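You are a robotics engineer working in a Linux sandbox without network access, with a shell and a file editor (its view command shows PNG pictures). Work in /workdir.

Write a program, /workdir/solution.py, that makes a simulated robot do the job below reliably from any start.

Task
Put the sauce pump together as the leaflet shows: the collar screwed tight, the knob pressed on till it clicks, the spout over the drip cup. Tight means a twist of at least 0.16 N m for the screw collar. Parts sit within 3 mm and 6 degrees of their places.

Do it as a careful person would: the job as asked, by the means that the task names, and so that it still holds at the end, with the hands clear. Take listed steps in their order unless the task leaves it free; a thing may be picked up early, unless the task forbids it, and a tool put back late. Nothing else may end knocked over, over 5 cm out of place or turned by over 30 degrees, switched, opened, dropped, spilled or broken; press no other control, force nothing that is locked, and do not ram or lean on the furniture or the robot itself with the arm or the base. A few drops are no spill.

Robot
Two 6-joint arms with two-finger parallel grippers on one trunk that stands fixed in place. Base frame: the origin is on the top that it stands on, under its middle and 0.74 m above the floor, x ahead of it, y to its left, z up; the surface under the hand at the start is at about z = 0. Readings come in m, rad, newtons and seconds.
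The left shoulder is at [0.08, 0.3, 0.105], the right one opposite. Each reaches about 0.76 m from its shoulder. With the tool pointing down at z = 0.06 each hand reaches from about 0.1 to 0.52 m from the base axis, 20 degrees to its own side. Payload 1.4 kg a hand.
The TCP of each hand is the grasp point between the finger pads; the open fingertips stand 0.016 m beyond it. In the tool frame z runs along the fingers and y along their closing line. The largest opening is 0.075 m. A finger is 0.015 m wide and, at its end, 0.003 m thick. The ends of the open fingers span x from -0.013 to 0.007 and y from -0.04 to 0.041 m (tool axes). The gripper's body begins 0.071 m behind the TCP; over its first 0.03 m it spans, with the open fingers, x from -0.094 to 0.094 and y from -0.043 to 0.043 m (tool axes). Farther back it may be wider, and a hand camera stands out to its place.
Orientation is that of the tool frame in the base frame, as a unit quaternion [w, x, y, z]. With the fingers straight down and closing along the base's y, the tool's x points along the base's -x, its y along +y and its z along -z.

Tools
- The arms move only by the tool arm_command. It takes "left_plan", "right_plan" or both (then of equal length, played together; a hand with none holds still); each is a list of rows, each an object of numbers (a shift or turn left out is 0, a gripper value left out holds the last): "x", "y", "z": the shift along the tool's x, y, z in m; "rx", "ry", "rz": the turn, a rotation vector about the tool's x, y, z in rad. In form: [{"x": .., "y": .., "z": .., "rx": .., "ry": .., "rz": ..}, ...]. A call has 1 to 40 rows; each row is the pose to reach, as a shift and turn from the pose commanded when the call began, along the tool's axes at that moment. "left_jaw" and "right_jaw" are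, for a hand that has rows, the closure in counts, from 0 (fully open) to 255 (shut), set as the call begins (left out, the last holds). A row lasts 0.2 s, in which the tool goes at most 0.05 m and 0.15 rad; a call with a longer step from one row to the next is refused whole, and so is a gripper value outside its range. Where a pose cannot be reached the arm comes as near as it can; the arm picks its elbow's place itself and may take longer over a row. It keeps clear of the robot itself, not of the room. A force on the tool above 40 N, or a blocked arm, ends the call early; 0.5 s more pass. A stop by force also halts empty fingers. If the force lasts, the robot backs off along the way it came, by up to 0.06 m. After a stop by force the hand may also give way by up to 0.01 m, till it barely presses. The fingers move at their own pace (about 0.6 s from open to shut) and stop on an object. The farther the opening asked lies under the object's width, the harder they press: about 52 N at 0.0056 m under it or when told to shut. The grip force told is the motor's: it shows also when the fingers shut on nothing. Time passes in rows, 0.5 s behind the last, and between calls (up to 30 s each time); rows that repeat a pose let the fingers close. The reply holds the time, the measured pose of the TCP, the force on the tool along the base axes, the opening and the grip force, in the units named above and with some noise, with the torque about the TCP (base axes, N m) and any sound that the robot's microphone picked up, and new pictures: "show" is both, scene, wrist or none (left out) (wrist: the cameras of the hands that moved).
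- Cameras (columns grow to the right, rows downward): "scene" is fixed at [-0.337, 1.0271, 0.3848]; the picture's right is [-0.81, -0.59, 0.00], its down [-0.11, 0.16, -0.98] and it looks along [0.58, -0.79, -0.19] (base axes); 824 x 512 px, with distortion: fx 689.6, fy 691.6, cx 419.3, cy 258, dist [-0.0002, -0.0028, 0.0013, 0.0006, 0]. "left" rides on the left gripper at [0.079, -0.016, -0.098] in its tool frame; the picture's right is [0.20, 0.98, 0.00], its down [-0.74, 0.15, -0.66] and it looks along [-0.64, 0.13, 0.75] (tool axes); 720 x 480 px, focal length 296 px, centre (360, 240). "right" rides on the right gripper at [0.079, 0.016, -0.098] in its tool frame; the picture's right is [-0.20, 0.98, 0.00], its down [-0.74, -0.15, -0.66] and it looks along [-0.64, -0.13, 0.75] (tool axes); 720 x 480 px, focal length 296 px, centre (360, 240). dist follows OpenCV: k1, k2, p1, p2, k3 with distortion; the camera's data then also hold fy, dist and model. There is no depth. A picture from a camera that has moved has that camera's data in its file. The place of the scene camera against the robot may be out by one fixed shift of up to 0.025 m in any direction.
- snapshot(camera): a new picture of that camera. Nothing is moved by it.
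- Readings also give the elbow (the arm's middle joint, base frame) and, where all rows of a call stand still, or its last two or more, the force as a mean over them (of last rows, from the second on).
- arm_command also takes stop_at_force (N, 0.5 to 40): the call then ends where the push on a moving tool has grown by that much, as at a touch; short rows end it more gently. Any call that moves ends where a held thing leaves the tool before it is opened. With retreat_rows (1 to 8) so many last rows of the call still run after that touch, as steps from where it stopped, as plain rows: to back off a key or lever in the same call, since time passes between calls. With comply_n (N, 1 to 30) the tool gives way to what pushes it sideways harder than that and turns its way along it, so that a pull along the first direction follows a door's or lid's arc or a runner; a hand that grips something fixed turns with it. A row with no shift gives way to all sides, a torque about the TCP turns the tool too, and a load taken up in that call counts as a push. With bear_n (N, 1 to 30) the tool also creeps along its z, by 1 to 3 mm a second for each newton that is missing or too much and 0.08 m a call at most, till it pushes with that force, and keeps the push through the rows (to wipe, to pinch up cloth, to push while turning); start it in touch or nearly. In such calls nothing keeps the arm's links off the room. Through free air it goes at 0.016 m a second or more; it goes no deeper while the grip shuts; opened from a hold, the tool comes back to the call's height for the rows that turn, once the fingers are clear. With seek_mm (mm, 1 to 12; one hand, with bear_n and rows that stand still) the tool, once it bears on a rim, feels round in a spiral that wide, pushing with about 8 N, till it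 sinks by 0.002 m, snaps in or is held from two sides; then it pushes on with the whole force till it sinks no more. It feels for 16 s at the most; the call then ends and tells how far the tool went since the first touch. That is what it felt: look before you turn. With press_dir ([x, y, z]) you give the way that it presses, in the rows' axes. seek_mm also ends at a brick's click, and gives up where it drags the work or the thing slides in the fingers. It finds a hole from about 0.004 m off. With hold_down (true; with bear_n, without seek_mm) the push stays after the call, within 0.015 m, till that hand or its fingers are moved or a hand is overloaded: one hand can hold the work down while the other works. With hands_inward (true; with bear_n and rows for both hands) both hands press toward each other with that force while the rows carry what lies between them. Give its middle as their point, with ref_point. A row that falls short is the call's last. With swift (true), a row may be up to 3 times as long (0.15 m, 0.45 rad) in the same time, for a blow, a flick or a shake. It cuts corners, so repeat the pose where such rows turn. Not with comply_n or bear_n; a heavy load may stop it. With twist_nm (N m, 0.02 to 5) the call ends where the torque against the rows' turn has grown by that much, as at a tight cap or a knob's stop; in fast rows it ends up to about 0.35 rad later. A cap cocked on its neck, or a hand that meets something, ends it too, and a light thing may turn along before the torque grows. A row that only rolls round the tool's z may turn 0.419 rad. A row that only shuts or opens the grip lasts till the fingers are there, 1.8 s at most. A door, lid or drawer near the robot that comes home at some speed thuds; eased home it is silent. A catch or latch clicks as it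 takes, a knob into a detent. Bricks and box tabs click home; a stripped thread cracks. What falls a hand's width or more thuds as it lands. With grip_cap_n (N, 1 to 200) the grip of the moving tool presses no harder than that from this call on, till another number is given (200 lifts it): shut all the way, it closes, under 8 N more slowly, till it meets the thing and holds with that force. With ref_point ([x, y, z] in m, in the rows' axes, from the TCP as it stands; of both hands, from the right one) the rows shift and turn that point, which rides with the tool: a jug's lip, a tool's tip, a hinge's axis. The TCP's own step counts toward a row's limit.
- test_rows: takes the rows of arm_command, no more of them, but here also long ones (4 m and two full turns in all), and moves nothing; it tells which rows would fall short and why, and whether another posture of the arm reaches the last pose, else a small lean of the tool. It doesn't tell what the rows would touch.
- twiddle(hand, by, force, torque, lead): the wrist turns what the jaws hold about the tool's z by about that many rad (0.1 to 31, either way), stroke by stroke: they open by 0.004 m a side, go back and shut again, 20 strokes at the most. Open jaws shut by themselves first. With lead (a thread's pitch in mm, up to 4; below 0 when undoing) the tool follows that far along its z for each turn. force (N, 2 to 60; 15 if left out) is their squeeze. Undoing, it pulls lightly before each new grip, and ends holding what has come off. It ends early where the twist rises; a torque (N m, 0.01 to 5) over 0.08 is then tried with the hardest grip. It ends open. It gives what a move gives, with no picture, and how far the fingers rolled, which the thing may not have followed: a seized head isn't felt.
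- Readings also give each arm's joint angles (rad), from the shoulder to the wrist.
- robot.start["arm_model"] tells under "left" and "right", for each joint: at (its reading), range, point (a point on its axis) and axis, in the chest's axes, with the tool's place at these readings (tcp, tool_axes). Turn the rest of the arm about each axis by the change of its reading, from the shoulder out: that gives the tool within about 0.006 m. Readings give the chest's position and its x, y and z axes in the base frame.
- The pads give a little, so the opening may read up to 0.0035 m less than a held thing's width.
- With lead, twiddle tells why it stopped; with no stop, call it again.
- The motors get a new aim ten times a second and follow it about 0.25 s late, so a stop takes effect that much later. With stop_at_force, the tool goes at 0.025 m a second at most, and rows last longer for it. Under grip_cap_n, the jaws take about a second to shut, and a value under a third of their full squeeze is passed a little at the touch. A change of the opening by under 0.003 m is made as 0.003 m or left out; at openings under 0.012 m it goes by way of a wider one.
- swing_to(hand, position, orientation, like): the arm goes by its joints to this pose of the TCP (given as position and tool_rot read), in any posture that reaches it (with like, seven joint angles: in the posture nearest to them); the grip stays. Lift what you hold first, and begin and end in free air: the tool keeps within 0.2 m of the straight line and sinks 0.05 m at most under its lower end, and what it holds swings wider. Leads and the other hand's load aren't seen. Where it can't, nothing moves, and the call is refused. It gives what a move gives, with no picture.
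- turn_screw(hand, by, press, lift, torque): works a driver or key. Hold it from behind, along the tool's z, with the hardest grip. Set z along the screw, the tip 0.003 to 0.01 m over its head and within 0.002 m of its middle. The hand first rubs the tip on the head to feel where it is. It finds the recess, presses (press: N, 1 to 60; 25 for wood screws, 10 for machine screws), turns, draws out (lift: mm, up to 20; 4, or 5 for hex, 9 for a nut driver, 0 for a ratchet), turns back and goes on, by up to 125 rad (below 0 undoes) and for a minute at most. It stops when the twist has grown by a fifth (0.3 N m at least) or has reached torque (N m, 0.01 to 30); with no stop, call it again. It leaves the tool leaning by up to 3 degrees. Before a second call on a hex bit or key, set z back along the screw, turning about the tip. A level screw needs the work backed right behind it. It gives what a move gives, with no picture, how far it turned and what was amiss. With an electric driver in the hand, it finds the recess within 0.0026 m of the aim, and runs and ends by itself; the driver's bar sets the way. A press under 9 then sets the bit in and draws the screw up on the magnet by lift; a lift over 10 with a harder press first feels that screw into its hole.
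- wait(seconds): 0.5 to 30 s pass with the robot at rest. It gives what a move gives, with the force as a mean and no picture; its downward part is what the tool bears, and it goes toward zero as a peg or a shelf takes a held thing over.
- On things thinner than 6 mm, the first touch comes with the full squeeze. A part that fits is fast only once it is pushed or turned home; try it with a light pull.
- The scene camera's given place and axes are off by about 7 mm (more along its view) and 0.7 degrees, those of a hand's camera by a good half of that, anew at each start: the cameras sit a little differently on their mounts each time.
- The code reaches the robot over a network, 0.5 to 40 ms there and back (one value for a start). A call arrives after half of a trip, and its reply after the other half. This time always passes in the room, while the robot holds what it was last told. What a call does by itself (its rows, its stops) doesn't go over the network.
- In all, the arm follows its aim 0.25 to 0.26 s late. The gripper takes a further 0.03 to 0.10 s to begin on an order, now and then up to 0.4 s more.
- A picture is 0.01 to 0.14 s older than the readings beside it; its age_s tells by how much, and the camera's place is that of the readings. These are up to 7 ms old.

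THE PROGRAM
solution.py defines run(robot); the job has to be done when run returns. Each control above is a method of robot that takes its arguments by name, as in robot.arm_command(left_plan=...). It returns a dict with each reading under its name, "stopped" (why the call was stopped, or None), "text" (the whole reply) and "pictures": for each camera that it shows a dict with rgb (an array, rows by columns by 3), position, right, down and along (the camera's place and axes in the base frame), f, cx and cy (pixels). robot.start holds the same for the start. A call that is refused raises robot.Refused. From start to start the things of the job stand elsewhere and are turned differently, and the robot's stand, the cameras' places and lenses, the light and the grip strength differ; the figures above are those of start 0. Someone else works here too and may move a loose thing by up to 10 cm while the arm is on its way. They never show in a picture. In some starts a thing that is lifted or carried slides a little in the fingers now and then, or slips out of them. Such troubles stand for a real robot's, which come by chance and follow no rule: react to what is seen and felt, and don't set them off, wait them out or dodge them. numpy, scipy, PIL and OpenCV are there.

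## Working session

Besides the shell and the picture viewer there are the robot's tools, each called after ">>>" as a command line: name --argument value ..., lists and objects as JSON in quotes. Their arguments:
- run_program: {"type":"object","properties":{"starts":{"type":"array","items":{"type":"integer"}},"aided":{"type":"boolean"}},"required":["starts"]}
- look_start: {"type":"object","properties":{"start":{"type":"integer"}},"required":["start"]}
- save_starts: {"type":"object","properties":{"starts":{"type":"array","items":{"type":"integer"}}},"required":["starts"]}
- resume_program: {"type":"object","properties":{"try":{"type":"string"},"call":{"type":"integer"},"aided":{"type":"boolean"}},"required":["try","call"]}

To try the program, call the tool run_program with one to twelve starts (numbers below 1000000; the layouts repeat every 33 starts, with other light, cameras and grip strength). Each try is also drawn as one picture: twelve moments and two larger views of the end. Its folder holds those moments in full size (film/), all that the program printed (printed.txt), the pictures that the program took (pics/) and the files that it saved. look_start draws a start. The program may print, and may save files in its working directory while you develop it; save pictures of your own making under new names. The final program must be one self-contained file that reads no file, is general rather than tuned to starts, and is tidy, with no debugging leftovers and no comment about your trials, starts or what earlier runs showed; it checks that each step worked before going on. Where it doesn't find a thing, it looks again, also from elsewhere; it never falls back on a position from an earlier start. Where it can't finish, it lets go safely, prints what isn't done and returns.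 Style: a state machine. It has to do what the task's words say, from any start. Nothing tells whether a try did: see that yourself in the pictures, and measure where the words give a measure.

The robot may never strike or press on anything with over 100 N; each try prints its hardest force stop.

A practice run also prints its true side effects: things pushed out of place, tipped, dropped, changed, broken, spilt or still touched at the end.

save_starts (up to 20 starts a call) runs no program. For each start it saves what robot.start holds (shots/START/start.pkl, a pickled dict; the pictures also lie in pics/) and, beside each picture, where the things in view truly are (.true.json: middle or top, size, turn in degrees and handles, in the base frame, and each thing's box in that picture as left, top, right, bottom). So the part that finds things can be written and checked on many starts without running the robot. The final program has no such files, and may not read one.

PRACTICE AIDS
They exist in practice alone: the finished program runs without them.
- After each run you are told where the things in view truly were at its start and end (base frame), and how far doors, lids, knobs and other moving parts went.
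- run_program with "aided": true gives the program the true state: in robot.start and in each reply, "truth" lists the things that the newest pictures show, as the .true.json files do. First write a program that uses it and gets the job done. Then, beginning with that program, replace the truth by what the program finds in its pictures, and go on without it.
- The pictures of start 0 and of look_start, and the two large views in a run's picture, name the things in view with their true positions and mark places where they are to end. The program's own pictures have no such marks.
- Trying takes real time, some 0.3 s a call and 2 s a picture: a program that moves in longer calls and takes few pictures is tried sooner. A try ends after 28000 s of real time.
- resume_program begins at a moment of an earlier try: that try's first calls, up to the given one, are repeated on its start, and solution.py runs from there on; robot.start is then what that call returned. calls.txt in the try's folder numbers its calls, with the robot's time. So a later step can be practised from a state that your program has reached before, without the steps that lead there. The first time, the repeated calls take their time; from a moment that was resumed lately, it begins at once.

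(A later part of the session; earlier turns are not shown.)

```bash
cd /workdir/dev; cat src/h_room.py src/i_planner.py
```

```text
# ---------------------------------------------------------------------------
# Room: what the arms must keep clear of, and routes between two postures.
# ---------------------------------------------------------------------------

MARGIN = 22 * MM
AROUND_THINGS = 0.17
FINGER_BALLS = np.array([(x, radius + aside, z, radius) for z, radius, aside, xs in (
    (14.7, 1.5, 0, (-6, 0, 5.8)), (8, 2, 0, (-8, -1, 5)), (0, 2.5, 0, (-13, -4, 5)), (-9, 3.5, 0, (-19, -7, 4)),
    (-20, 5.5, 0, (-27, -12, 3)), (-33, 8, 0, (-40, -20, 1)), (-48, 12, 1, (-58, -30, -2)), (-60, 11, 3, (-85,)))
    for x in xs]) * MM
PALM_BALLS = np.array([(x, y, -76, 14) for x in (-84, -57, -30, -3) for y in (-54, -18, 0, 18, 54)]
                      + [(-45, 0, -108, 40), (15, 0, -112, 16), (45, -8, -112, 14), (82, -16, -112, 21)]) * MM
LINK_BALLS = [(link, np.array([x, 0, z]) * MM, radius * MM) for link, x, z, radius in (
    (0, 2, -76, 50), (0, 15, -10, 52), (1, 20, 48, 45), (1, 20, 125, 40), (1, 20, 190, 45), (1, 20, 264, 52),
    (2, 70, 310, 50), (2, 135, 324, 38), (2, 200, 324, 38), (2, 265, 324, 48), (3, 339, 360, 46), (4, 355, 324, 44))]


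def outward(arm, point):
    return np.arctan2(*(point - arm.chain.root)[1::-1])


def ring_posture(arm, bearing, radius, height, tilt, roll=0.0, lean=0.0):
    """A posture round the arm's own foot; angles are in degrees and mirrored for the right arm."""
    bearing, roll, lean = arm.chain.sign * DEG * np.array([bearing, roll, lean])
    rotation = tool_rotation(bearing, tilt * DEG) @ about(EX, lean) @ about(EZ, roll)
    place = arm.chain.root * [1, 1, 0] + [radius * np.cos(bearing), radius * np.sin(bearing), height]
    return arm.joints_for(pose(place, rotation))


def ease(q):
    """The room that postures leave to the joints' ends, to the stretched elbow and to the wrist's dead points."""
    others = np.minimum((q[..., 2] - 0.6) / 2.5, 1.3 - np.abs(q[..., 4] - np.pi / 2))
    return np.minimum(joint_room(q), np.nan_to_num(others))


def apart(a, a_radii, b, b_radii, least=-1.0):
    """The clearance between sets of balls, as far as they are over some size."""
    a, a_radii, b, b_radii = (a[:, a_radii > least], a_radii[a_radii > least],
                              b[:, b_radii > least], b_radii[b_radii > least])
    squares = (a ** 2).sum(2)[..., None] + (b ** 2).sum(2)[:, None] - 2 * a @ np.swapaxes(b, 1, 2)
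    return (np.sqrt(np.abs(squares)) - a_radii[:, None] - b_radii).min((1, 2))


@functools.lru_cache(maxsize=None)
def load_balls(shape):
    balls = np.r_[np.c_[shape.points, np.abs(shape.radii)], np.pad(np.concatenate(shape.hulls), ((0, 0), (0, 1)))]
    balls = balls[np.argsort(-np.linalg.norm(balls[:, :3] - shape.middle, axis=1) - balls[:, 3])]
    return balls[np.unique(np.floor(balls[:, :3] / (shape.reach / 2.5)), axis=0, return_index=True)[1]]


class Room:
    """Walls are not seen: the arms keep to where the robot stands and where things of the job are."""

    def __init__(self, belief):
        self.belief = belief
        self.ground = [(x, y) for x in (-0.25, 0.5) for y in (-0.41, 0.41)]
        for arm in belief.arms.values():
            centres, radii = self.balls(arm, arm.joints()[None], arm.opening)
            for centre, radius in zip(centres[0], radii):
                self.widen(centre, radius)

    def widen(self, centre, radius):
        points = np.r_[self.ground, centre[:2] + radius * about(EZ, np.arange(8) * np.pi / 4)[:, :2, 0]]
        hull = ConvexHull(points)
        self.ground, self.fence = points[hull.vertices], hull.equations

    def open_up(self):
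        for body in self.belief.known():
            if body.name != "leaflet":
                self.widen(moved(body.world(), body.shape.middle[None])[0], AROUND_THINGS)

    @staticmethod
    def hand_balls(arm, opening):
        fingers = FINGER_BALLS + [0, opening / 2, 0, 0]
        return np.r_[fingers, fingers * [1, -1, 1, 1], PALM_BALLS * [1, arm.chain.sign, 1, 1]]

    def balls(self, arm, q, opening, load=None):
        """The balls that make up an arm in some postures: its links, its hand and its load."""
        links, hand = [arm.foot() @ link for link in arm.chain.links(q)], self.hand_balls(arm, opening)
        if load is not None:
            balls = load_balls(load.shape)
            hand = np.r_[hand, np.c_[moved(load.pose, balls[:, :3]), balls[:, 3]]]
        centres = [moved(links[link], (arm.chain.root + centre)[None]) for link, centre, _ in LINK_BALLS]
        return (np.concatenate(centres + [moved(links[-1] @ arm.chain.tool, hand[:, :3])], axis=1),
                np.r_[[radius for _, _, radius in LINK_BALLS], hand[:, 3]])

    @staticmethod
    def gap(centres, radii, shape, place):
        """The clearance between a shape and each set of balls, as far as it is under 40 mm."""
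        local = moved(inverse(place), centres.reshape(-1, 3)).reshape(centres.shape)
        gaps = np.maximum(shape.low - local, local - shape.high).max(2) - radii
        rows, columns = np.nonzero(gaps < 0.04)
        for first in range(0, len(rows), 8000):
            some = rows[first:first + 8000], columns[first:first + 8000]
            gaps[some] = np.maximum(gaps[some], shape.distance(local[some]) - radii[some[1]])
        return gaps.min(1)

    def clearances(self, arm, q, opening, load=None, near=(), without=(), alone=False):
        """For each posture, the clearance from the table and the near things, and that from all else."""
        if len(q) > 600:
            return np.concatenate([self.clearances(arm, q[k:k + 600], opening, load, near, without, alone)
                                   for k in range(0, len(q), 600)], axis=1)
        all_centres, all_radii = self.balls(arm, q, opening, load)
        centres, radii, hand = all_centres[:, 5:], all_radii[5:], slice(len(LINK_BALLS), None)
        close = (centres[..., 2] - radii).min(1)
        far = np.minimum(MARGIN - ((centres[..., :2] @ self.fence[:, :2].T + self.fence[:, 2]).max(2) + radii).max(1),
                         self.gap(centres, radii, TRUNK, np.eye(4)))
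        for body in self.belief.known():
            if not body.rests_on(arm) and body not in without:
                gaps = self.gap(centres, radii, body.shape, body.world())
                close, far = (np.minimum(close, gaps), far) if body in near else (close, np.minimum(far, gaps))
        far = np.minimum(far, apart(all_centres[:, hand], all_radii[hand], all_centres[:, :5], all_radii[:5] - 5 * MM))
        other = self.belief.other(arm)
        others, other_radii = self.balls(other, other.joints()[None], other.opening, self.belief.held(other))
        some = slice(2 if alone else None)
        return np.array([close, np.minimum(far, apart(centres, radii, others[:, some], other_radii[some], 5 * MM))])

    def raised(self, arm, q):
        """Postures above this one, leant outward or drawn in as far as the height needs."""
        tool, high = arm.tool_at(q), ring_posture(arm, 0, 0.25, 0.28, 30)
        way = about(EZ, outward(arm, tool[:3, 3]))
        tools = np.array([pose(tool[:3, 3] + way @ [-back, 0, up], turn(-lean * DEG * way[:, 1]) @ tool[:3, :3])
                          for up, lean in ((0.025, 0), (0.03, 8), (0.06, 0), (0.06, 15), (0.1, 10), (0.1, 25),
                                           (0.15, 20), (0.15, 35), (0.2, 40)) for back in (-0.06, 0, 0.05, 0.12)])
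        blends = [q + part * (high - q) * [0, 1, 1, 1, 1, 0] for part in (0.3, 0.6, 1)]
        postures = np.r_[q[None], arm.joints_for(tools), blends]
        return postures[np.r_[True, ease(postures[1:]) > 0.03]]

    def routes(self, arm, goal, opening):
        """Ways to a posture, each as the postures to pass; the short and clear ones come first."""
        start, load = arm.joints(), self.belief.held(arm)
        ends = np.array([start, goal])
        end_places, end_gaps = arm.tool_at(ends)[:, :3, 3], self.clearances(arm, ends, opening, load).min(0)

        def lack(a, b):
            count = int(np.max(np.abs(b - a) @ [0.4, 0.4, 0.4, 0.25, 0.2, 0.12]) / 0.025) + 3
            q = (a[:, None] + np.linspace(0, 1, count)[:, None] * (b - a)[:, None]).reshape(-1, 6)
            away = np.linalg.norm(arm.tool_at(q)[:, None, :3, 3] - end_places, axis=2)
            need = np.minimum((end_gaps - MM + 0.3 * away).min(1), MARGIN)
            return (need - self.clearances(arm, q, opening, load).min(0)).reshape(len(a), -1).max(1).clip(0)

        def length(a, b):
            return np.linalg.norm((b - a) * [1, 1, 1, 0.6, 0.6, 0.3], axis=-1)

        if not lack(ends[:1], ends[1:])[0]:
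            yield [goal]
        stops = []
        for end in ends:
            postures = self.raised(arm, end)
            stops.append((postures, lack(np.tile(end, (len(postures), 1)), postures)))
        (firsts, first_lack), (lasts, last_lack) = stops
        i, j = np.indices((len(firsts), len(lasts))).reshape(2, -1)
        lacks = np.maximum(first_lack[i], last_lack[j])
        lengths = 1.2 * (length(start, firsts[i]) + length(lasts[j], goal)) + length(firsts[i], lasts[j])
        order, fair = np.argsort(lengths + 300 * lacks), []
        for some in (order[:20], order[20:100], order[100:500:5]):
            if len(some):
                lacks[some] = np.maximum(lacks[some], lack(firsts[i[some]], lasts[j[some]]))
                yield from ([firsts[i[k]], lasts[j[k]], goal] for k in some[lacks[some] == 0][:4])
                fair += [k for k in some if 0 < lacks[k] < 0.5 * MARGIN]
        yield from ([firsts[i[k]], lasts[j[k]], goal] for k in sorted(fair, key=lambda k: lacks[k])[:4])


# ---------------------------------------------------------------------------
# Planner: which hand takes a part, and how, so that it can also put it in.
# ---------------------------------------------------------------------------

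HOVER = 6 * MM
STANDOFF = 45 * MM
ROD_TIP = 85 * MM * EZ
ROUND = (0,)
ACROSS = (90, 270)
SLANTS = (-90, -75, -60, -45, 45, 60, 75, 90)


def holds(points, azimuths, width, depths=(0, 4, 7, 10), tilts=np.arange(-45, 61, 7.5), leans=(0,), cost=0.0):
    """Ways to hold a part: the tool's pose on it, the width between the pads, and a cost.

    The pads meet the part at a point that lies some depth beyond the TCP.
    """
    found = []
    for point, azimuth, depth, tilt, lean in itertools.product(points, azimuths, depths, tilts, leans):
        rotation = about(EY, lean * DEG) @ tool_rotation(azimuth * DEG, tilt * DEG)
        price = cost + 0.6 * (depth / 10) ** 2 + ((tilt - 5) / 35) ** 2 + (lean / 35) ** 2
        found.append((pose((np.array(point) - depth * rotation[:, 2]) * MM, rotation), width * MM, price))
    return found


class Step:
    """One step of the leaflet. Lengths are in millimetres; heights count from the part's seat.

    seat: where the part ends on its carrier. gates: the heights at which it meets a narrow opening.
    drops: the heights at which the hand may let go. rest: the height at which it first bears.
    over_rod: it is threaded over the plunger's rod, whose tip is the first gate.
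    play: the spread of its seated pose, sideways and up (mm), in tilt and in yaw (degrees).
    """

    def __init__(self, name, carrier, seat, gates, drops, squeeze, ways, rest=0.0, over_rod=False,
                 play=(0.7, 0.4, 0.4, 1.2)):
        self.name, self.carrier, self.over_rod, self.squeeze = name, carrier, over_rod, squeeze
        self.seat, self.rest = pose(np.array(seat) * MM), rest * MM
        self.play = spread(np.take(play, [0, 0, 1]), np.take(play, [2, 2, 3]))
        self.gates, self.drops = np.array(gates) * MM, np.array(drops) * MM
        self.grips, self.widths, self.costs = (np.array(column) for column in zip(*ways))
        period = KINDS[name].period or 15 * DEG
        self.twins = pose(rotation=about(EZ, np.arange(round(2 * np.pi / period)) * period))
        if name == "spring":
            self.twins = np.r_[self.twins, self.twins @ pose((0, 0, 0.062), about(EX, np.pi))]


STEPS = [
    Step("cup", "base", (0, -66.7, 12.8), [5.4], (0, 1.5), 30,
         holds([(0, 0, 15)], (90,), 58, (8, 10, 12)) + holds([(0, 0, 15)], (0,), 49.6, (8, 11), cost=0.3)
         + holds([(0, -12, 15), (0, 12, 15)], (90,), 58, (8, 11), cost=0.8)),
    Step("jar", "base", (0, 30, 12.8), [24.2], (0,), 30,
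         holds([(0, 0, 80)], (90,), 58, (0,))
         + holds([(0, y, z) for y in (-20, 0, 20) for z in (65, 88)], (90,), 58, (0,), cost=0.5)),
    Step("lid", "jar", (0, 0, 92), [8], (0, 2, 3.5, 5), 40, holds([(0, 0, 11)], ACROSS, 58, (10, 11.5, 13))),
    Step("barrel", "lid", (0, 22, -72), [86, 10], (0, 3, 5, 6.5), 50,
         holds([(0, 0, 89)], range(0, 90, 15), 48, (10, 11.5, 13))),
    Step("ball", "barrel", (0, 0, 3), [101], (101, 103), 20, holds([(0, 0, 8)], ROUND, 15.6, (9.5, 11, 12.5))),
    Step("spring", "barrel", (0, 0, 5), [99], (56, 62, 68, 74, 81), 15,
         holds([(0, 0, 50), (0, 0, 40)], ROUND, 22.6, (0, 6, 10))
         + holds([(0, 0, 50), (0, 0, 31)], ROUND, 22.6, (3, 7), SLANTS, cost=0.3)),
    Step("plunger", "barrel", (0, 0, 67.4), [36.6], (3, 8, 14), 40,
         holds([(0, 0, 70), (0, 0, 60), (0, 0, 50)], ROUND, 10, (0,))
         + holds([(0, 0, 62), (0, 0, 45)], ROUND, 10, (10, 12.5), SLANTS, cost=1), play=(0.4, 1.5, 2, 0.1)),
    Step("collar", "barrel", (0, 0, 93.7), [58.7, 46], (0,), 50, holds([(0, 0, 11)], ROUND, 42, (8, 9.5, 11)),
         rest=8.8, over_rod=True),
    Step("ring", "collar", (0, 0, 18.2), [40.5], (0, 10, 20), 20,
         holds([(0, 0, 7.5)], ROUND, 25.8, (10, 11.5, 13)), over_rod=True),
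    Step("knob", "plunger", (0, 0, 73.1), [11.9], (0,), 50, holds([(0, 0, 18.5)], ROUND, 39.6), rest=2, over_rod=True,
         play=(0.4, 3, 1, 0.1)),
    Step("spout", "lid", (0, -34, -72), [86, 10], (0,), 50,
         holds([(0, 0, 108)], range(0, 360, 15), 12, (0, 5), np.arange(0, 76, 7.5))
         + holds([(0, 0, 108)], (0, 180), 12, (8, 11), SLANTS, cost=1)
         + holds([(0, -16, 132), (0, -34, 132)], ACROSS, 12, (0,), np.arange(-45, 46, 15), range(-45, 46, 15), 0.5)),
]


def spun(tool, place, angles):
    """A tool pose turned about the vertical through a place."""
    axis = pose(place[:3, 3])
    return axis @ pose(rotation=about(EZ, angles)) @ inverse(axis) @ tool


def spare(width):
    """How wide the fingers open round a part."""
    return min(width + 22 * MM, WIDEST)


class Plan:
    """One carry: the hand, its grip on the part, and the part's twin pose that it takes hold of."""

    def __init__(self, cost, arm, grip, width, twin, relay=None):
        self.cost, self.arm, self.grip, self.width, self.twin, self.relay = cost, arm, grip, width, twin, relay

    def like(self, other):
        turned = step_between(self.twin @ self.grip, other.twin @ other.grip)[3:]
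        return self.arm is other.arm and np.linalg.norm(turned) < 20 * DEG


class Goal:
    """Where a carried part is to go. Heights count from its seat there, as in a step."""

    def __init__(self, carrier, seat, twin, gates=(0.0,), drop=0.0, rest=0.0, rod=None):
        self.carrier, self.seat, self.twin, self.rod = carrier, seat, twin, rod
        self.gates, self.floor, self.bears = np.array(gates), max(drop, rest), drop <= rest
        self.aside, self.askew = np.zeros(3), 0.0
        if rod:
            self.gates += self.tip()[2] - self.home()[2, 3] - gates[0]

    def tip(self):
        return moved(self.rod.world(), ROD_TIP[None])[0]

    def home(self):
        return self.seat if self.carrier is None else self.carrier.world() @ self.seat

    def height(self, part):
        return (part.world() @ inverse(self.twin))[2, 3] - self.home()[2, 3]

    def place(self, height):
        """The part's pose at some height; near the tip of a leaning rod, it is over that tip."""
        home = self.home()
        rotation = about(EZ, self.askew) @ (about(EZ, yaw_of(home)) if self.rod else home[:3, :3])
        place = pose(home[:3, 3] + height * EZ, rotation) @ self.twin
        if self.rod:
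            share = np.clip(1 + (height - self.gates[-1] + 6 * MM) / 0.02, 0, 1)
            place[:2, 3] += share * (self.tip() - place[:3, 3])[:2]
        return shifted(place, self.aside)


class Planner:
    def __init__(self, belief, room):
        self.belief, self.room, self.bodies = belief, room, belief.bodies

    def seat(self, step):
        return self.bodies[step.carrier].world() @ step.seat

    def assembly(self):
        return [body for body in self.belief.known() if body.name == "base" or body.rests_on(self.bodies["base"])]

    def rise(self, step, place):
        """How far a part must go straight up from a place to come free."""
        holder, over_seat = self.bodies["holder"], place[:3, 3] - self.seat(step)[:3, 3]
        if np.linalg.norm(over_seat[:2]) < 0.012:
            return max(step.gates[0] + HOVER - over_seat[2], 0.01)
        x, y, _ = (inverse(holder.world()) @ place)[:3, 3] if holder.known() else (1, 1, 1)
        return (62 if step.name == "spout" else 30 if abs(x) < 0.11 and abs(y) < 0.04 else 18) * MM

    def hidden(self, body, place, eyes):
        """For each eye, the share of a part at some place that other things hide."""
        points = np.tile(moved(place, body.kind.core), (len(eyes), 1))
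        material = np.zeros(len(points))
        for other in self.belief.known():
            back = inverse(other.world())
            if other is not body and other.shape.distance(moved(back, points[:1]))[0] < 0.12:
                material += other.shape.material(moved(back, points), moved(back, eyes).repeat(len(body.kind.core), 0))
        return (material > MM).reshape(len(eyes), -1).mean(1)

    def prices(self, arm, body, grips, widths, places, rise, near, exact=True):
        """What it costs to hold a part with each grip at each place, to come and go, and to lift it."""
        tools = places[None] @ grips[:, None]
        q = arm.joints_for(np.array([tools, shifted(tools, rise / 2 * EZ), shifted(tools, rise * EZ),
                                     tools @ pose(-STANDOFF / 2 * EZ), tools @ pose(-STANDOFF * EZ)]))
        room = ease(q).min(0)
        prices = np.where(room > 0.025, 3 * np.clip(1 - room / 0.15, 0, 1) ** 2, np.inf)
        prices += np.nan_to_num(0.1 * q[0, ..., 5] ** 2 + 0.5 * (q[0, ..., 4] - np.pi / 2) ** 2
                                + 1.5 * np.clip(1.2 - q[0, ..., 2], 0, 1))
        for width in np.unique(widths) if exact else ():
            i, j = np.nonzero(np.isfinite(prices) & (widths == width)[:, None])
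            for stage, opening in ((0, spare(width)), (0, width), (1, width), (2, width), (3, spare(width)),
                                   (4, spare(width))):
                if len(i):
                    close, far = self.room.clearances(arm, q[stage, i, j], opening, None, near, [body], alone=True)
                    price = np.where((close > MM) & (far > 4 * MM), 0.8 * np.clip(1 - far / 0.02, 0, 1) ** 2
                                     + 0.15 * np.clip(1 - close / 0.004, 0, 1), np.inf)
                    prices[i, j] += price
                    i, j = i[np.isfinite(price)], j[np.isfinite(price)]
        return prices

    def fitting(self, arm, step):
        """The grips in which the hand does not meet the part amiss, with their widths and costs."""
        fine, shape = np.ones(len(step.grips), bool), KINDS[step.name].shape
        for width in np.unique(step.widths):
            for opening, back in ((width + 3 * MM, 0), (spare(width), STANDOFF / 3), (spare(width), STANDOFF / 1.5)):
                balls, some = self.room.hand_balls(arm, opening), np.flatnonzero(step.widths == width)
                centres = moved(step.grips[some], balls[:, :3] - back * EZ)
                fine[some] &= self.room.gap(centres, balls[:, 3], shape, np.eye(4)) > 0.7 * MM
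        return step.grips[fine], step.widths[fine], step.costs[fine]

    def resting(self, arm, step, grips, widths, place, exact=True, rise=None):
        """The prices of holding a part that rests at a place, for each grip and twin."""
        body, places = self.bodies[step.name], place @ step.twins
        near = [each for each in self.belief.known() if each.name == "holder"]
        near += self.assembly() if body.rests_on(self.bodies["base"]) else []
        prices = self.prices(arm, body, grips, widths, places, rise or self.rise(step, place), near, exact)
        i, j = np.nonzero(np.isfinite(prices))
        for back in (0, STANDOFF) if exact and len(i) else ():
            prices[i, j] += 1.5 * self.hidden(body, place, (places[j] @ grips[i] @ shifted(arm.mount, -back * EZ))[:, :3, 3])
        return prices

    def seating(self, arm, step, grips, widths):
        """The prices of putting a part in, for each grip, twin and drop."""
        places, near = self.seat(step) @ step.twins, self.assembly()
        return np.stack([self.prices(arm, self.bodies[step.name], grips, widths, shifted(places, drop * EZ),
                                     step.gates[0] + HOVER + 8 * MM - drop, near) + 0.25 * k
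                         for k, drop in enumerate(step.drops)], axis=2)

    def relays(self, step, ends):
        """Places to put a part down: free spots or the spout's socket, those first that suit some sets of grips."""
        body, holder = self.bodies[step.name], self.bodies["holder"]
        yaws = np.arange(0, body.kind.period or 1e-3, 30 * DEG)
        if body.name == "spout":
            places = [holder.world() @ upright(*SOCKET, yaw) for yaw in yaws if holder.known()]
        else:
            spots = np.array(list(itertools.product(np.arange(0.11, 0.46, 0.03), np.arange(-0.42, 0.43, 0.03), [0.005])))
            things = [(each.shape, each.world()) for each in self.belief.known() if each is not body]
            gaps = np.min([self.room.gap(spots[:, None], np.zeros(1), *thing)
                           for thing in things + [(TRUNK, np.eye(4))]], axis=0)
            radius = np.linalg.norm(np.concatenate(body.shape.hulls)[:, :2], axis=1).max()
            places = [upright(x, y, 0, yaw) @ rest for x, y, _ in spots[gaps > radius + 0.025]
                      for rest in body.kind.rests[:1 + (body.name == "spring")] for yaw in (yaws if rest is STANDING else np.arange(4) * np.pi / 4)]
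        places = [places[k] for k in np.random.default_rng(0).permutation(len(places))[:200]]
        roughs = [sum(min(map(min, self.via(step, place, holders, False))) for holders in ends) for place in places]
        return [places[k] for k in np.argsort(roughs)[:60] if np.isfinite(roughs[k])]

    def via(self, step, place, holders, exact=True):
        return [costs + self.resting(arm, step, grips, widths, place, exact).min(1)
                for arm, grips, widths, costs, *_ in holders]

    def plans(self, step):
        """The ways to bring a part on: straight to its seat, or else by way of a relay."""
        takes, puts, plans, relays = [], [], [], []
        for arm in self.belief.arms.values():
            grips, widths, costs = self.fitting(arm, step)
            take = self.resting(arm, step, grips, widths, self.bodies[step.name].world())
            put = self.seating(arm, step, grips, widths).min((1, 2))
            plans += self.best(arm, step, grips, widths, take + (costs + put)[:, None])
            for holders, prices in ((takes, take.min(1)), (puts, put)):
                some = [k for k in np.argsort(costs + prices)[:40] if np.isfinite(prices[k])]
                if some:
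                    holders.append((arm, grips[some], widths[some], (costs + prices)[some], take[some].argmin(1)))
        if takes and puts and min([plan.cost for plan in plans], default=np.inf) > 4:
            for place in self.relays(step, (takes, puts)):
                for (arm, grips, widths, _, twins), prices in zip(takes, self.via(step, place, takes)):
                    k = prices.argmin()
                    cost = prices[k] + (min(map(min, self.via(step, place, puts))) if np.isfinite(prices[k]) else 0)
                    if np.isfinite(cost):
                        relays.append(Plan(cost + 2.5, arm, grips[k], widths[k], step.twins[twins[k]], place))
                if len(relays) >= 10:
                    break
        return plans + relays

    @staticmethod
    def best(arm, step, grips, widths, prices):
        """The plans with the lowest of some prices for each grip and twin."""
        pairs = zip(*np.unravel_index(np.argsort(prices, axis=None)[:80], prices.shape))
        return [Plan(prices[k, j], arm, grips[k], widths[k], step.twins[j]) for k, j in pairs if np.isfinite(prices[k, j])]

    def fastenings(self, step):
        """The ways to take hold of a part that is on its seat but not yet fast: the more upright, the better."""
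        plans = []
        for arm in self.belief.arms.values():
            grips, widths, costs = self.fitting(arm, step)
            prices = self.resting(arm, step, grips, widths, self.seat(step), rise=step.rest + HOVER)
            plans += self.best(arm, step, grips, widths, prices + (costs + 20 * (1 + grips[:, 2, 2]))[:, None])
        return plans

    def sweep(self, arm, body, opening):
        """How far the hand can turn about a seated part's axis: clockwise (below zero) and back."""
        angles = np.arange(-240, 241, 5) * DEG
        q = arm.joints_for(spun(arm.world(), body.world(), angles))
        fine = ease(q) > min(0.06, ease(arm.joints()) - 0.01)
        fine[fine] = self.room.clearances(arm, q[fine], opening, near=self.assembly())[1] > 8 * MM
        return (angles[~fine & (angles < 0)].max(initial=angles[0]) + 5 * DEG,
                angles[~fine & (angles > 0)].min(initial=angles[-1]) - 5 * DEG)

    def spot(self, arm, step, plan):
        """Where the part in a hand can be put down."""
        holders = [(arm, inverse(self.bodies[step.name].pose)[None], np.array([plan.width]), np.zeros(1))]
        for place in self.relays(step, [holders]):
            if self.via(step, place, holders)[0][0] < 2.5:
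                return place
        return None

    def goals(self, arm, step, plan):
        """Where the part in a hand may go from there, the best first."""
        grips, widths = inverse(self.bodies[step.name].pose)[None], np.array([plan.width])
        planned, found = (plan.twin @ plan.grip)[None], []
        rod = self.bodies["plunger"] if step.over_rod else None
        for extra, grips in ((0, grips), (20, planned)):
            if plan.relay is None:
                prices = self.seating(arm, step, grips, widths)[0]
                found += [(prices[k, j] + extra, Goal(self.bodies[step.carrier], step.seat, step.twins[k], step.gates,
                                                      step.drops[j], step.rest, rod))
                          for k, j in zip(*np.nonzero(np.isfinite(prices)))]
            else:
                prices = self.resting(arm, step, grips, widths, plan.relay)[0]
                holder = self.bodies["holder"] if step.name == "spout" else None
                seat = plan.relay if holder is None else inverse(holder.world()) @ plan.relay
                found += [(prices[k] + extra, Goal(holder, seat, step.twins[k], [0.05 if holder else 0.0]))
                          for k in np.flatnonzero(np.isfinite(prices))]
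        return [goal for _, goal in sorted(found, key=lambda each: each[0])]
```

```bash
cd /workdir/dev; cat src/j_hands.py
```

```text
# ---------------------------------------------------------------------------
# Hands: travelling, looking, and bringing the tool to a pose by eye.
# ---------------------------------------------------------------------------

BACK_OFF = np.array([6, 7, 9, 12, 8, 12]) * 1e-3
NO_WRENCH = np.zeros(6)
EMPTY = 3 * MM
WARINESS = 0.62
LOOKOUTS = [(bearing, *ring, roll) for bearing in range(-90, 91, 12) for roll in (-90, -45, 0, 45, 90)
            for ring in ((0.22, 0.225, 18), (0.25, 0.27, 28), (0.31, 0.23, 23), (0.36, 0.26, 32), (0.43, 0.24, 35))]
PARKS = [(bearing, *ring) for bearing in range(-30, 91, 10) for ring in ((0.2, 0.26, 27), (0.27, 0.28, 31))]


def push(force, point):
    """The wrench of a force that acts at a point."""
    return np.r_[force, np.cross(point, force)]


def middle_of(body):
    return moved(body.world(), body.shape.middle[None])[0]


class Hands:
    def __init__(self, robot):
        self.belief = Belief(robot.start)
        self.driver, self.room = Driver(robot, self.belief), Room(self.belief)
        self.picture, self.wariness = None, WARINESS
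        self.lenses = {arm: Picture(robot.start["pictures"][side], arm) for side, arm in self.belief.arms.items()}

    def clear(self, arm, postures, opening, least):
        """Which postures are in easy reach and at some distance from everything."""
        fine = ease(postures) > 0.03
        fine[fine] = self.room.clearances(arm, postures[fine], opening, self.belief.held(arm)).min(0) > least
        return fine

    def travel(self, arm, goal, opening=None, back_off=None):
        """Go to a posture by a clear way, if need be by way of a small step back from it."""
        if joint_room(goal) < 0:
            raise NoWay("out of reach")
        ending = [] if back_off is None else [goal]
        routes = self.room.routes(arm, goal + back_off if ending else goal, max(arm.opening, opening or 0))
        for route in itertools.islice(routes, 6):
            if self.driver.allows(arm, route + ending):
                self.driver.follow(arm, route + ending, pause=bool(ending), opening=opening)
                return
        raise NoWay("no clear way")

    def slide(self, arm, tool, wrench=None, speed=0.03, **options):
        """Bring the tool straight to a pose."""
        count = int(np.linalg.norm(step_between(arm.world(), tool) * [1, 1, 1, 0.1, 0.1, 0.1]) / 0.008) + 1
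        self.driver.follow(arm, arm.joints_for(between(arm.world(), tool, count)), speed / 0.21, wrench, **options)

    def rise(self, arm):
        """Leave a place about which nothing is known, upward and leaning outward as the height needs."""
        tool = arm.world()
        across = about(EZ, outward(arm, tool[:3, 3]))[:, 1]
        tools = [pose(tool[:3, 3] + up * EZ, turn(-lean * DEG * across) @ tool[:3, :3])
                 for up, lean in ((0.025, 3), (0.05, 9), (0.085, 17), (0.12, 25))]
        self.driver.follow(arm, arm.joints_for(np.array(tools)))
        self.driver.pin(arm)

    def shift(self, arm, way, speed=0.05, **options):
        """Shift the tool straight along a way, as far as the arm can follow."""
        tools = between(arm.world(), shifted(arm.world(), way), 12)
        tools = tools[np.cumprod(joint_room(arm.joints_for(tools)) > 0.01) > 0]
        if len(tools):
            self.slide(arm, tools[-1], speed=speed, **options)

    def back_out(self, arm):
        """Draw the open fingers back along themselves."""
        self.shift(arm, -STANDOFF * arm.world()[:3, 2])
        self.driver.pin(arm)

    def open(self, arm, width):
        """Open the fingers round a part of some width, without wedging them."""
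        self.driver.stay(arm, 3, opening=spare(width))
        if arm.opening < spare(width) - 4 * MM:
            self.driver.stay(arm, 3)
        if arm.opening < spare(width) - 4 * MM:
            self.driver.stay(arm, 3, opening=max(arm.opening - 4 * MM, width + 3 * MM))

    def make_way(self, arm, tool):
        """Park the other arm where it is well clear of this one's work at some pose."""
        other, q = self.belief.other(arm), arm.joints_for(tool)
        if joint_room(q) < 0:
            raise NoWay("out of reach")
        centres, radii = self.room.balls(arm, self.room.raised(arm, q)[::4], WIDEST)
        parks = np.array([other.joints()] + [ring_posture(other, *park) for park in PARKS])
        parks = parks[np.r_[True, self.clear(other, parks[1:], other.opening, MARGIN)]]
        gaps = np.array([apart(centres, radii, *self.room.balls(other, q[None], other.opening), 9 * MM).min()
                         for q in parks])
        merits = np.minimum(gaps, 0.1) - 0.01 * np.abs(parks - parks[0]).max(1) + 0.015 * (np.arange(len(parks)) == 0)
        if merits.argmax():
            self.travel(other, parks[merits.argmax()])

    def park(self, arm):
        """Draw a hand back to a place near its own foot that is well clear of all things."""
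        parks = np.array([ring_posture(arm, *park) for park in PARKS])
        parks = parks[self.clear(arm, parks, arm.opening, MARGIN)]
        places = np.array([middle_of(body) for body in self.belief.known() if body.name != "leaflet"]).reshape(-1, 3)
        gaps = np.linalg.norm(arm.tool_at(parks)[:, None, :3, 3] - places, axis=2).min(1, initial=0.25)
        for k in np.argsort(0.02 * np.abs(parks - arm.joints()).max(1) - gaps)[:5]:
            with contextlib.suppress(NoWay):
                return self.travel(arm, parks[k])

    def sights(self, arm, postures, points):
        """How much of some points the camera would see from each posture."""
        lens, local = self.lenses[arm], moved(inverse(arm.camera_at(postures)), points)
        pixels = lens.project(local)
        columns, rows = np.moveaxis(np.clip(pixels, 0, lens.size - 1).astype(int), -1, 0)
        return ((local[..., 2] > 0.05) & lens.inside(pixels, 15) & (lens.hand[rows, columns] == 0)).mean(1)

    def look(self, arm, *wanted):
        """Take a picture and learn from the things near by; the wanted ones may have moved. Tells how all fit."""
        load, fits = self.belief.held(arm), {}
        if load is not None and arm.opening < EMPTY:
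            raise Trouble("it has slipped out of the fingers")
        self.picture, eye = self.driver.picture(arm), arm.camera_at(arm.joints())[:3, 3]
        if load is None and arm.opening > WIDEST - MM:
            self.belief.observe_fingers(self.picture)
        for body in sorted(self.belief.known(), key=lambda each: (each is not load, -each.shape.reach)):
            if body is load:
                self.belief.loosen(body, carried(body.pose, IN_FINGERS / 100))
                fits[body] = self.belief.fit(self.picture, body)
            elif body in wanted:
                leeway = resting_doubt(body.world(), 6, 6) if body.carrier is None else spread([2, 2, 4], 3)
                fits[body] = self.belief.fit(self.picture, body, leeway)
            elif body.name != "leaflet" and np.linalg.norm(middle_of(body) - eye) < 0.33:
                fits[body] = self.belief.fit(self.picture, body)
        self.last = " ".join(f"{b.name[:3]}{f.quality:.2f}/{f.count:.0f}" for b, f in fits.items() if f.count)  # dbg
        return fits

    def missing(self):
        """The loose things that have twice not been where they were thought to be."""
        return [body for body in self.belief.known() if body.carrier is None and body.misses >= 2]

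    def watch(self, arm, body):
        """Look, and make sure that a thing, its loose neighbours and the load are where they are thought to be."""
        root, load = body.root(), self.belief.held(arm)
        fits = self.look(arm, body)
        if root is not load and not any(fit.good for each, fit in fits.items() if each.root() is root):
            root.misses = 2
        if self.missing():
            raise Trouble(f"the {self.missing()[0].name} is not where it was")
        if load is not None and self.wariness > 0:
            _, own, best = rival_pose(self.picture, load)
            self.last += f" hold {own:.2f}/{best:.2f}"  # dbg
            if own < self.wariness * best:
                print("   ", self.last)  # dbg
                raise Trouble("it seems to have slid in the fingers")

    def examine(self, arm):
        """Find how the load lies in the fingers, from pictures whose backgrounds differ and so drop out."""
        load, pictures = self.belief.held(arm), []
        postures = np.array([ring_posture(arm, *lookout) for lookout in LOOKOUTS if lookout[-1] == 0])
        postures = postures[self.clear(arm, postures, arm.opening, 0.035)]
        for q in sorted(postures, key=lambda each: np.abs(each - arm.joints()).sum()):
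            if len(pictures) < 3 and all(abs(q[0] - arm.offsets[0] - each.reading[0]) > 0.3 for each in pictures):
                with contextlib.suppress(NoWay):
                    self.travel(arm, q)
                    pictures.append(self.driver.picture(arm))
        if pictures:
            pictures[-1].rgb = np.median([each.rgb for each in pictures], axis=0).astype(np.uint8)
            place, own, best = rival_pose(pictures[-1], load)
            print(f"   examined {own:.2f}/{best:.2f}", step_between(np.eye(4), place @ inverse(load.pose)) / np.repeat([MM, DEG], 3))  # dbg
            if best > 1.15 * own + 0.03:
                load.pose = place
                self.belief.loosen(load, carried(place, IN_FINGERS / 9))
            else:
                self.wariness -= 0.25

    def look_round(self, place, reach, count, *wanted):
        """Look from several sides at what lies round a place; gives the fits after each picture."""
        points = np.array([place + reach * np.array([*way, 0]) for way in itertools.product((-0.7, 0, 0.7), repeat=2)])
        options, been = [], []
        for arm in self.belief.arms.values():
            if self.belief.held(arm) is None:
                postures = np.array([ring_posture(arm, *lookout) for lookout in LOOKOUTS])
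                postures = postures[self.clear(arm, postures, arm.opening, MARGIN)]
                eyes = arm.camera_at(postures)[:, :3, 3]
                merits = self.sights(arm, postures, points) / np.linalg.norm(eyes - place, axis=1)
                options += zip(merits, itertools.repeat(arm), postures, eyes)
        for merit, arm, q, eye in sorted(options, key=lambda option: -option[0])[:150]:
            if len(been) < count and merit > 0 and all(np.linalg.norm(eye - other) > 0.07 for other in been):
                with contextlib.suppress(NoWay):
                    self.travel(arm, q)
                    been.append(eye)
                    yield self.look(arm, *wanted)

    def look_down(self, arm, point):
        """Look at a point from straight above. Tells whether the hand can get there."""
        heading = outward(arm, point)
        rotations = np.array([tool_rotation(heading + aside * DEG, tilt * DEG) @ about(EX, lean * DEG) @ about(EZ, roll * DEG)
                              for aside, tilt, lean, roll in itertools.product(
                                  (-20, 0, 20), (5, 15, 25), (-30, -15, 0, 15, 30), (-110, -90, -70, 70, 90, 110))])
        postures = np.concatenate([arm.joints_for(pose((*point[:2], z) - rotations @ arm.mount[:3, 3], rotations))
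                                   for z in (0.25, 0.28, 0.31)])
        postures = postures[self.clear(arm, postures, arm.opening, 0.015)]
        postures = postures[self.sights(arm, postures, point + 0.02 * np.r_[np.eye(3), -np.eye(3)]) == 1]
        for q in sorted(postures, key=lambda each: np.abs(each - arm.joints()).sum())[:6]:
            with contextlib.suppress(NoWay):
                self.travel(arm, q)
                self.look(arm)
                return True
        return False

    def colours_in(self, barrel):
        """The share of each colour in the barrel's mouth, looked into from above by either hand."""
        for arm in sorted(self.belief.arms.values(), key=lambda each: each is not self.picture.arm):
            if self.look_down(arm, barrel.world()[:3, 3]):
                mouth = self.picture.cover(arm.camera_at(arm.joints()), [(MOUTH, barrel.world())]) > 0
                return {colour: (self.picture.colours[mouth] == k).mean() for k, colour in enumerate(COLOURS)}
        return None

    @staticmethod
    def back_off(arm, tool, way):
        """A small step of each joint, against the way it turns when the tool goes on from a pose."""
        change = arm.joints_for(shifted(tool, 0.01 * way)) - arm.joints_for(tool)
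        return -np.where(np.abs(change) > 1e-3, np.sign(change), 1) * BACK_OFF

    def come_near(self, arm, tool, way, opening, body, above=0.0):
        """Go to a safe posture near a tool pose, with the hand over some height and a thing in sight."""
        goal, width = arm.joints_for(tool), opening or arm.opening
        postures = np.r_[self.room.raised(arm, goal),
                         arm.joints_for(np.array([shifted(tool, -back * way) for back in (0.015, 0.03, 0.05, 0.08)]))]
        postures = postures[self.clear(arm, postures, width, 8 * MM)]
        if not len(postures):
            raise NoWay("no room to come near")
        gaps = self.room.clearances(arm, postures, width, self.belief.held(arm)).min(0)
        tools = arm.tool_at(postures)
        costs = (np.linalg.norm(tools[:, :3, 3] - tool[:3, 3], axis=1) + 0.1 * np.abs(postures - goal).max(1)
                 + 12 * (MARGIN - gaps).clip(0) + 3 * (above - tools[:, 2, 3]).clip(0)
                 - 0.2 * self.sights(arm, postures, moved(body.world(), body.kind.core)))
        for k in np.argsort(costs)[:4]:
            with contextlib.suppress(NoWay):
                return self.travel(arm, postures[k], opening, self.back_off(arm, tool, way))
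        raise NoWay("no clear way")

    def align(self, arm, goal, way, body, tolerance):
        """Bring the tool to goal(), which may change with each look at a thing, ready to go on along a way.

        Each joint arrives turning as it will go on, so that its friction is the same each time.
        """
        back_off = self.back_off(arm, goal(), way)
        for attempt in range(7):
            q = arm.joints_for(goal())
            if np.abs(q - arm.joints()).max() > 0.08:
                self.travel(arm, q, back_off=back_off)
            else:
                self.driver.follow(arm, [q + back_off, q], pause=True)
            self.watch(arm, body)
            point = body.pose[:3, 3] if body.carrier is arm else np.zeros(3)
            miss = moved(arm.world(), point[None])[0] - moved(goal(), point[None])[0]
            aside, askew = np.linalg.norm(np.cross(miss, way)), np.linalg.norm(step_between(arm.world(), goal())[3:])
            print(f"   align {miss / MM} {askew / DEG:.1f}", self.last)  # dbg
            if max(aside / tolerance, askew / (1.2 * DEG)) < 1 + attempt / 4:
                return
            if attempt > 1 and aside > 6 * MM:
                raise Trouble("the hand does not get there")
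```

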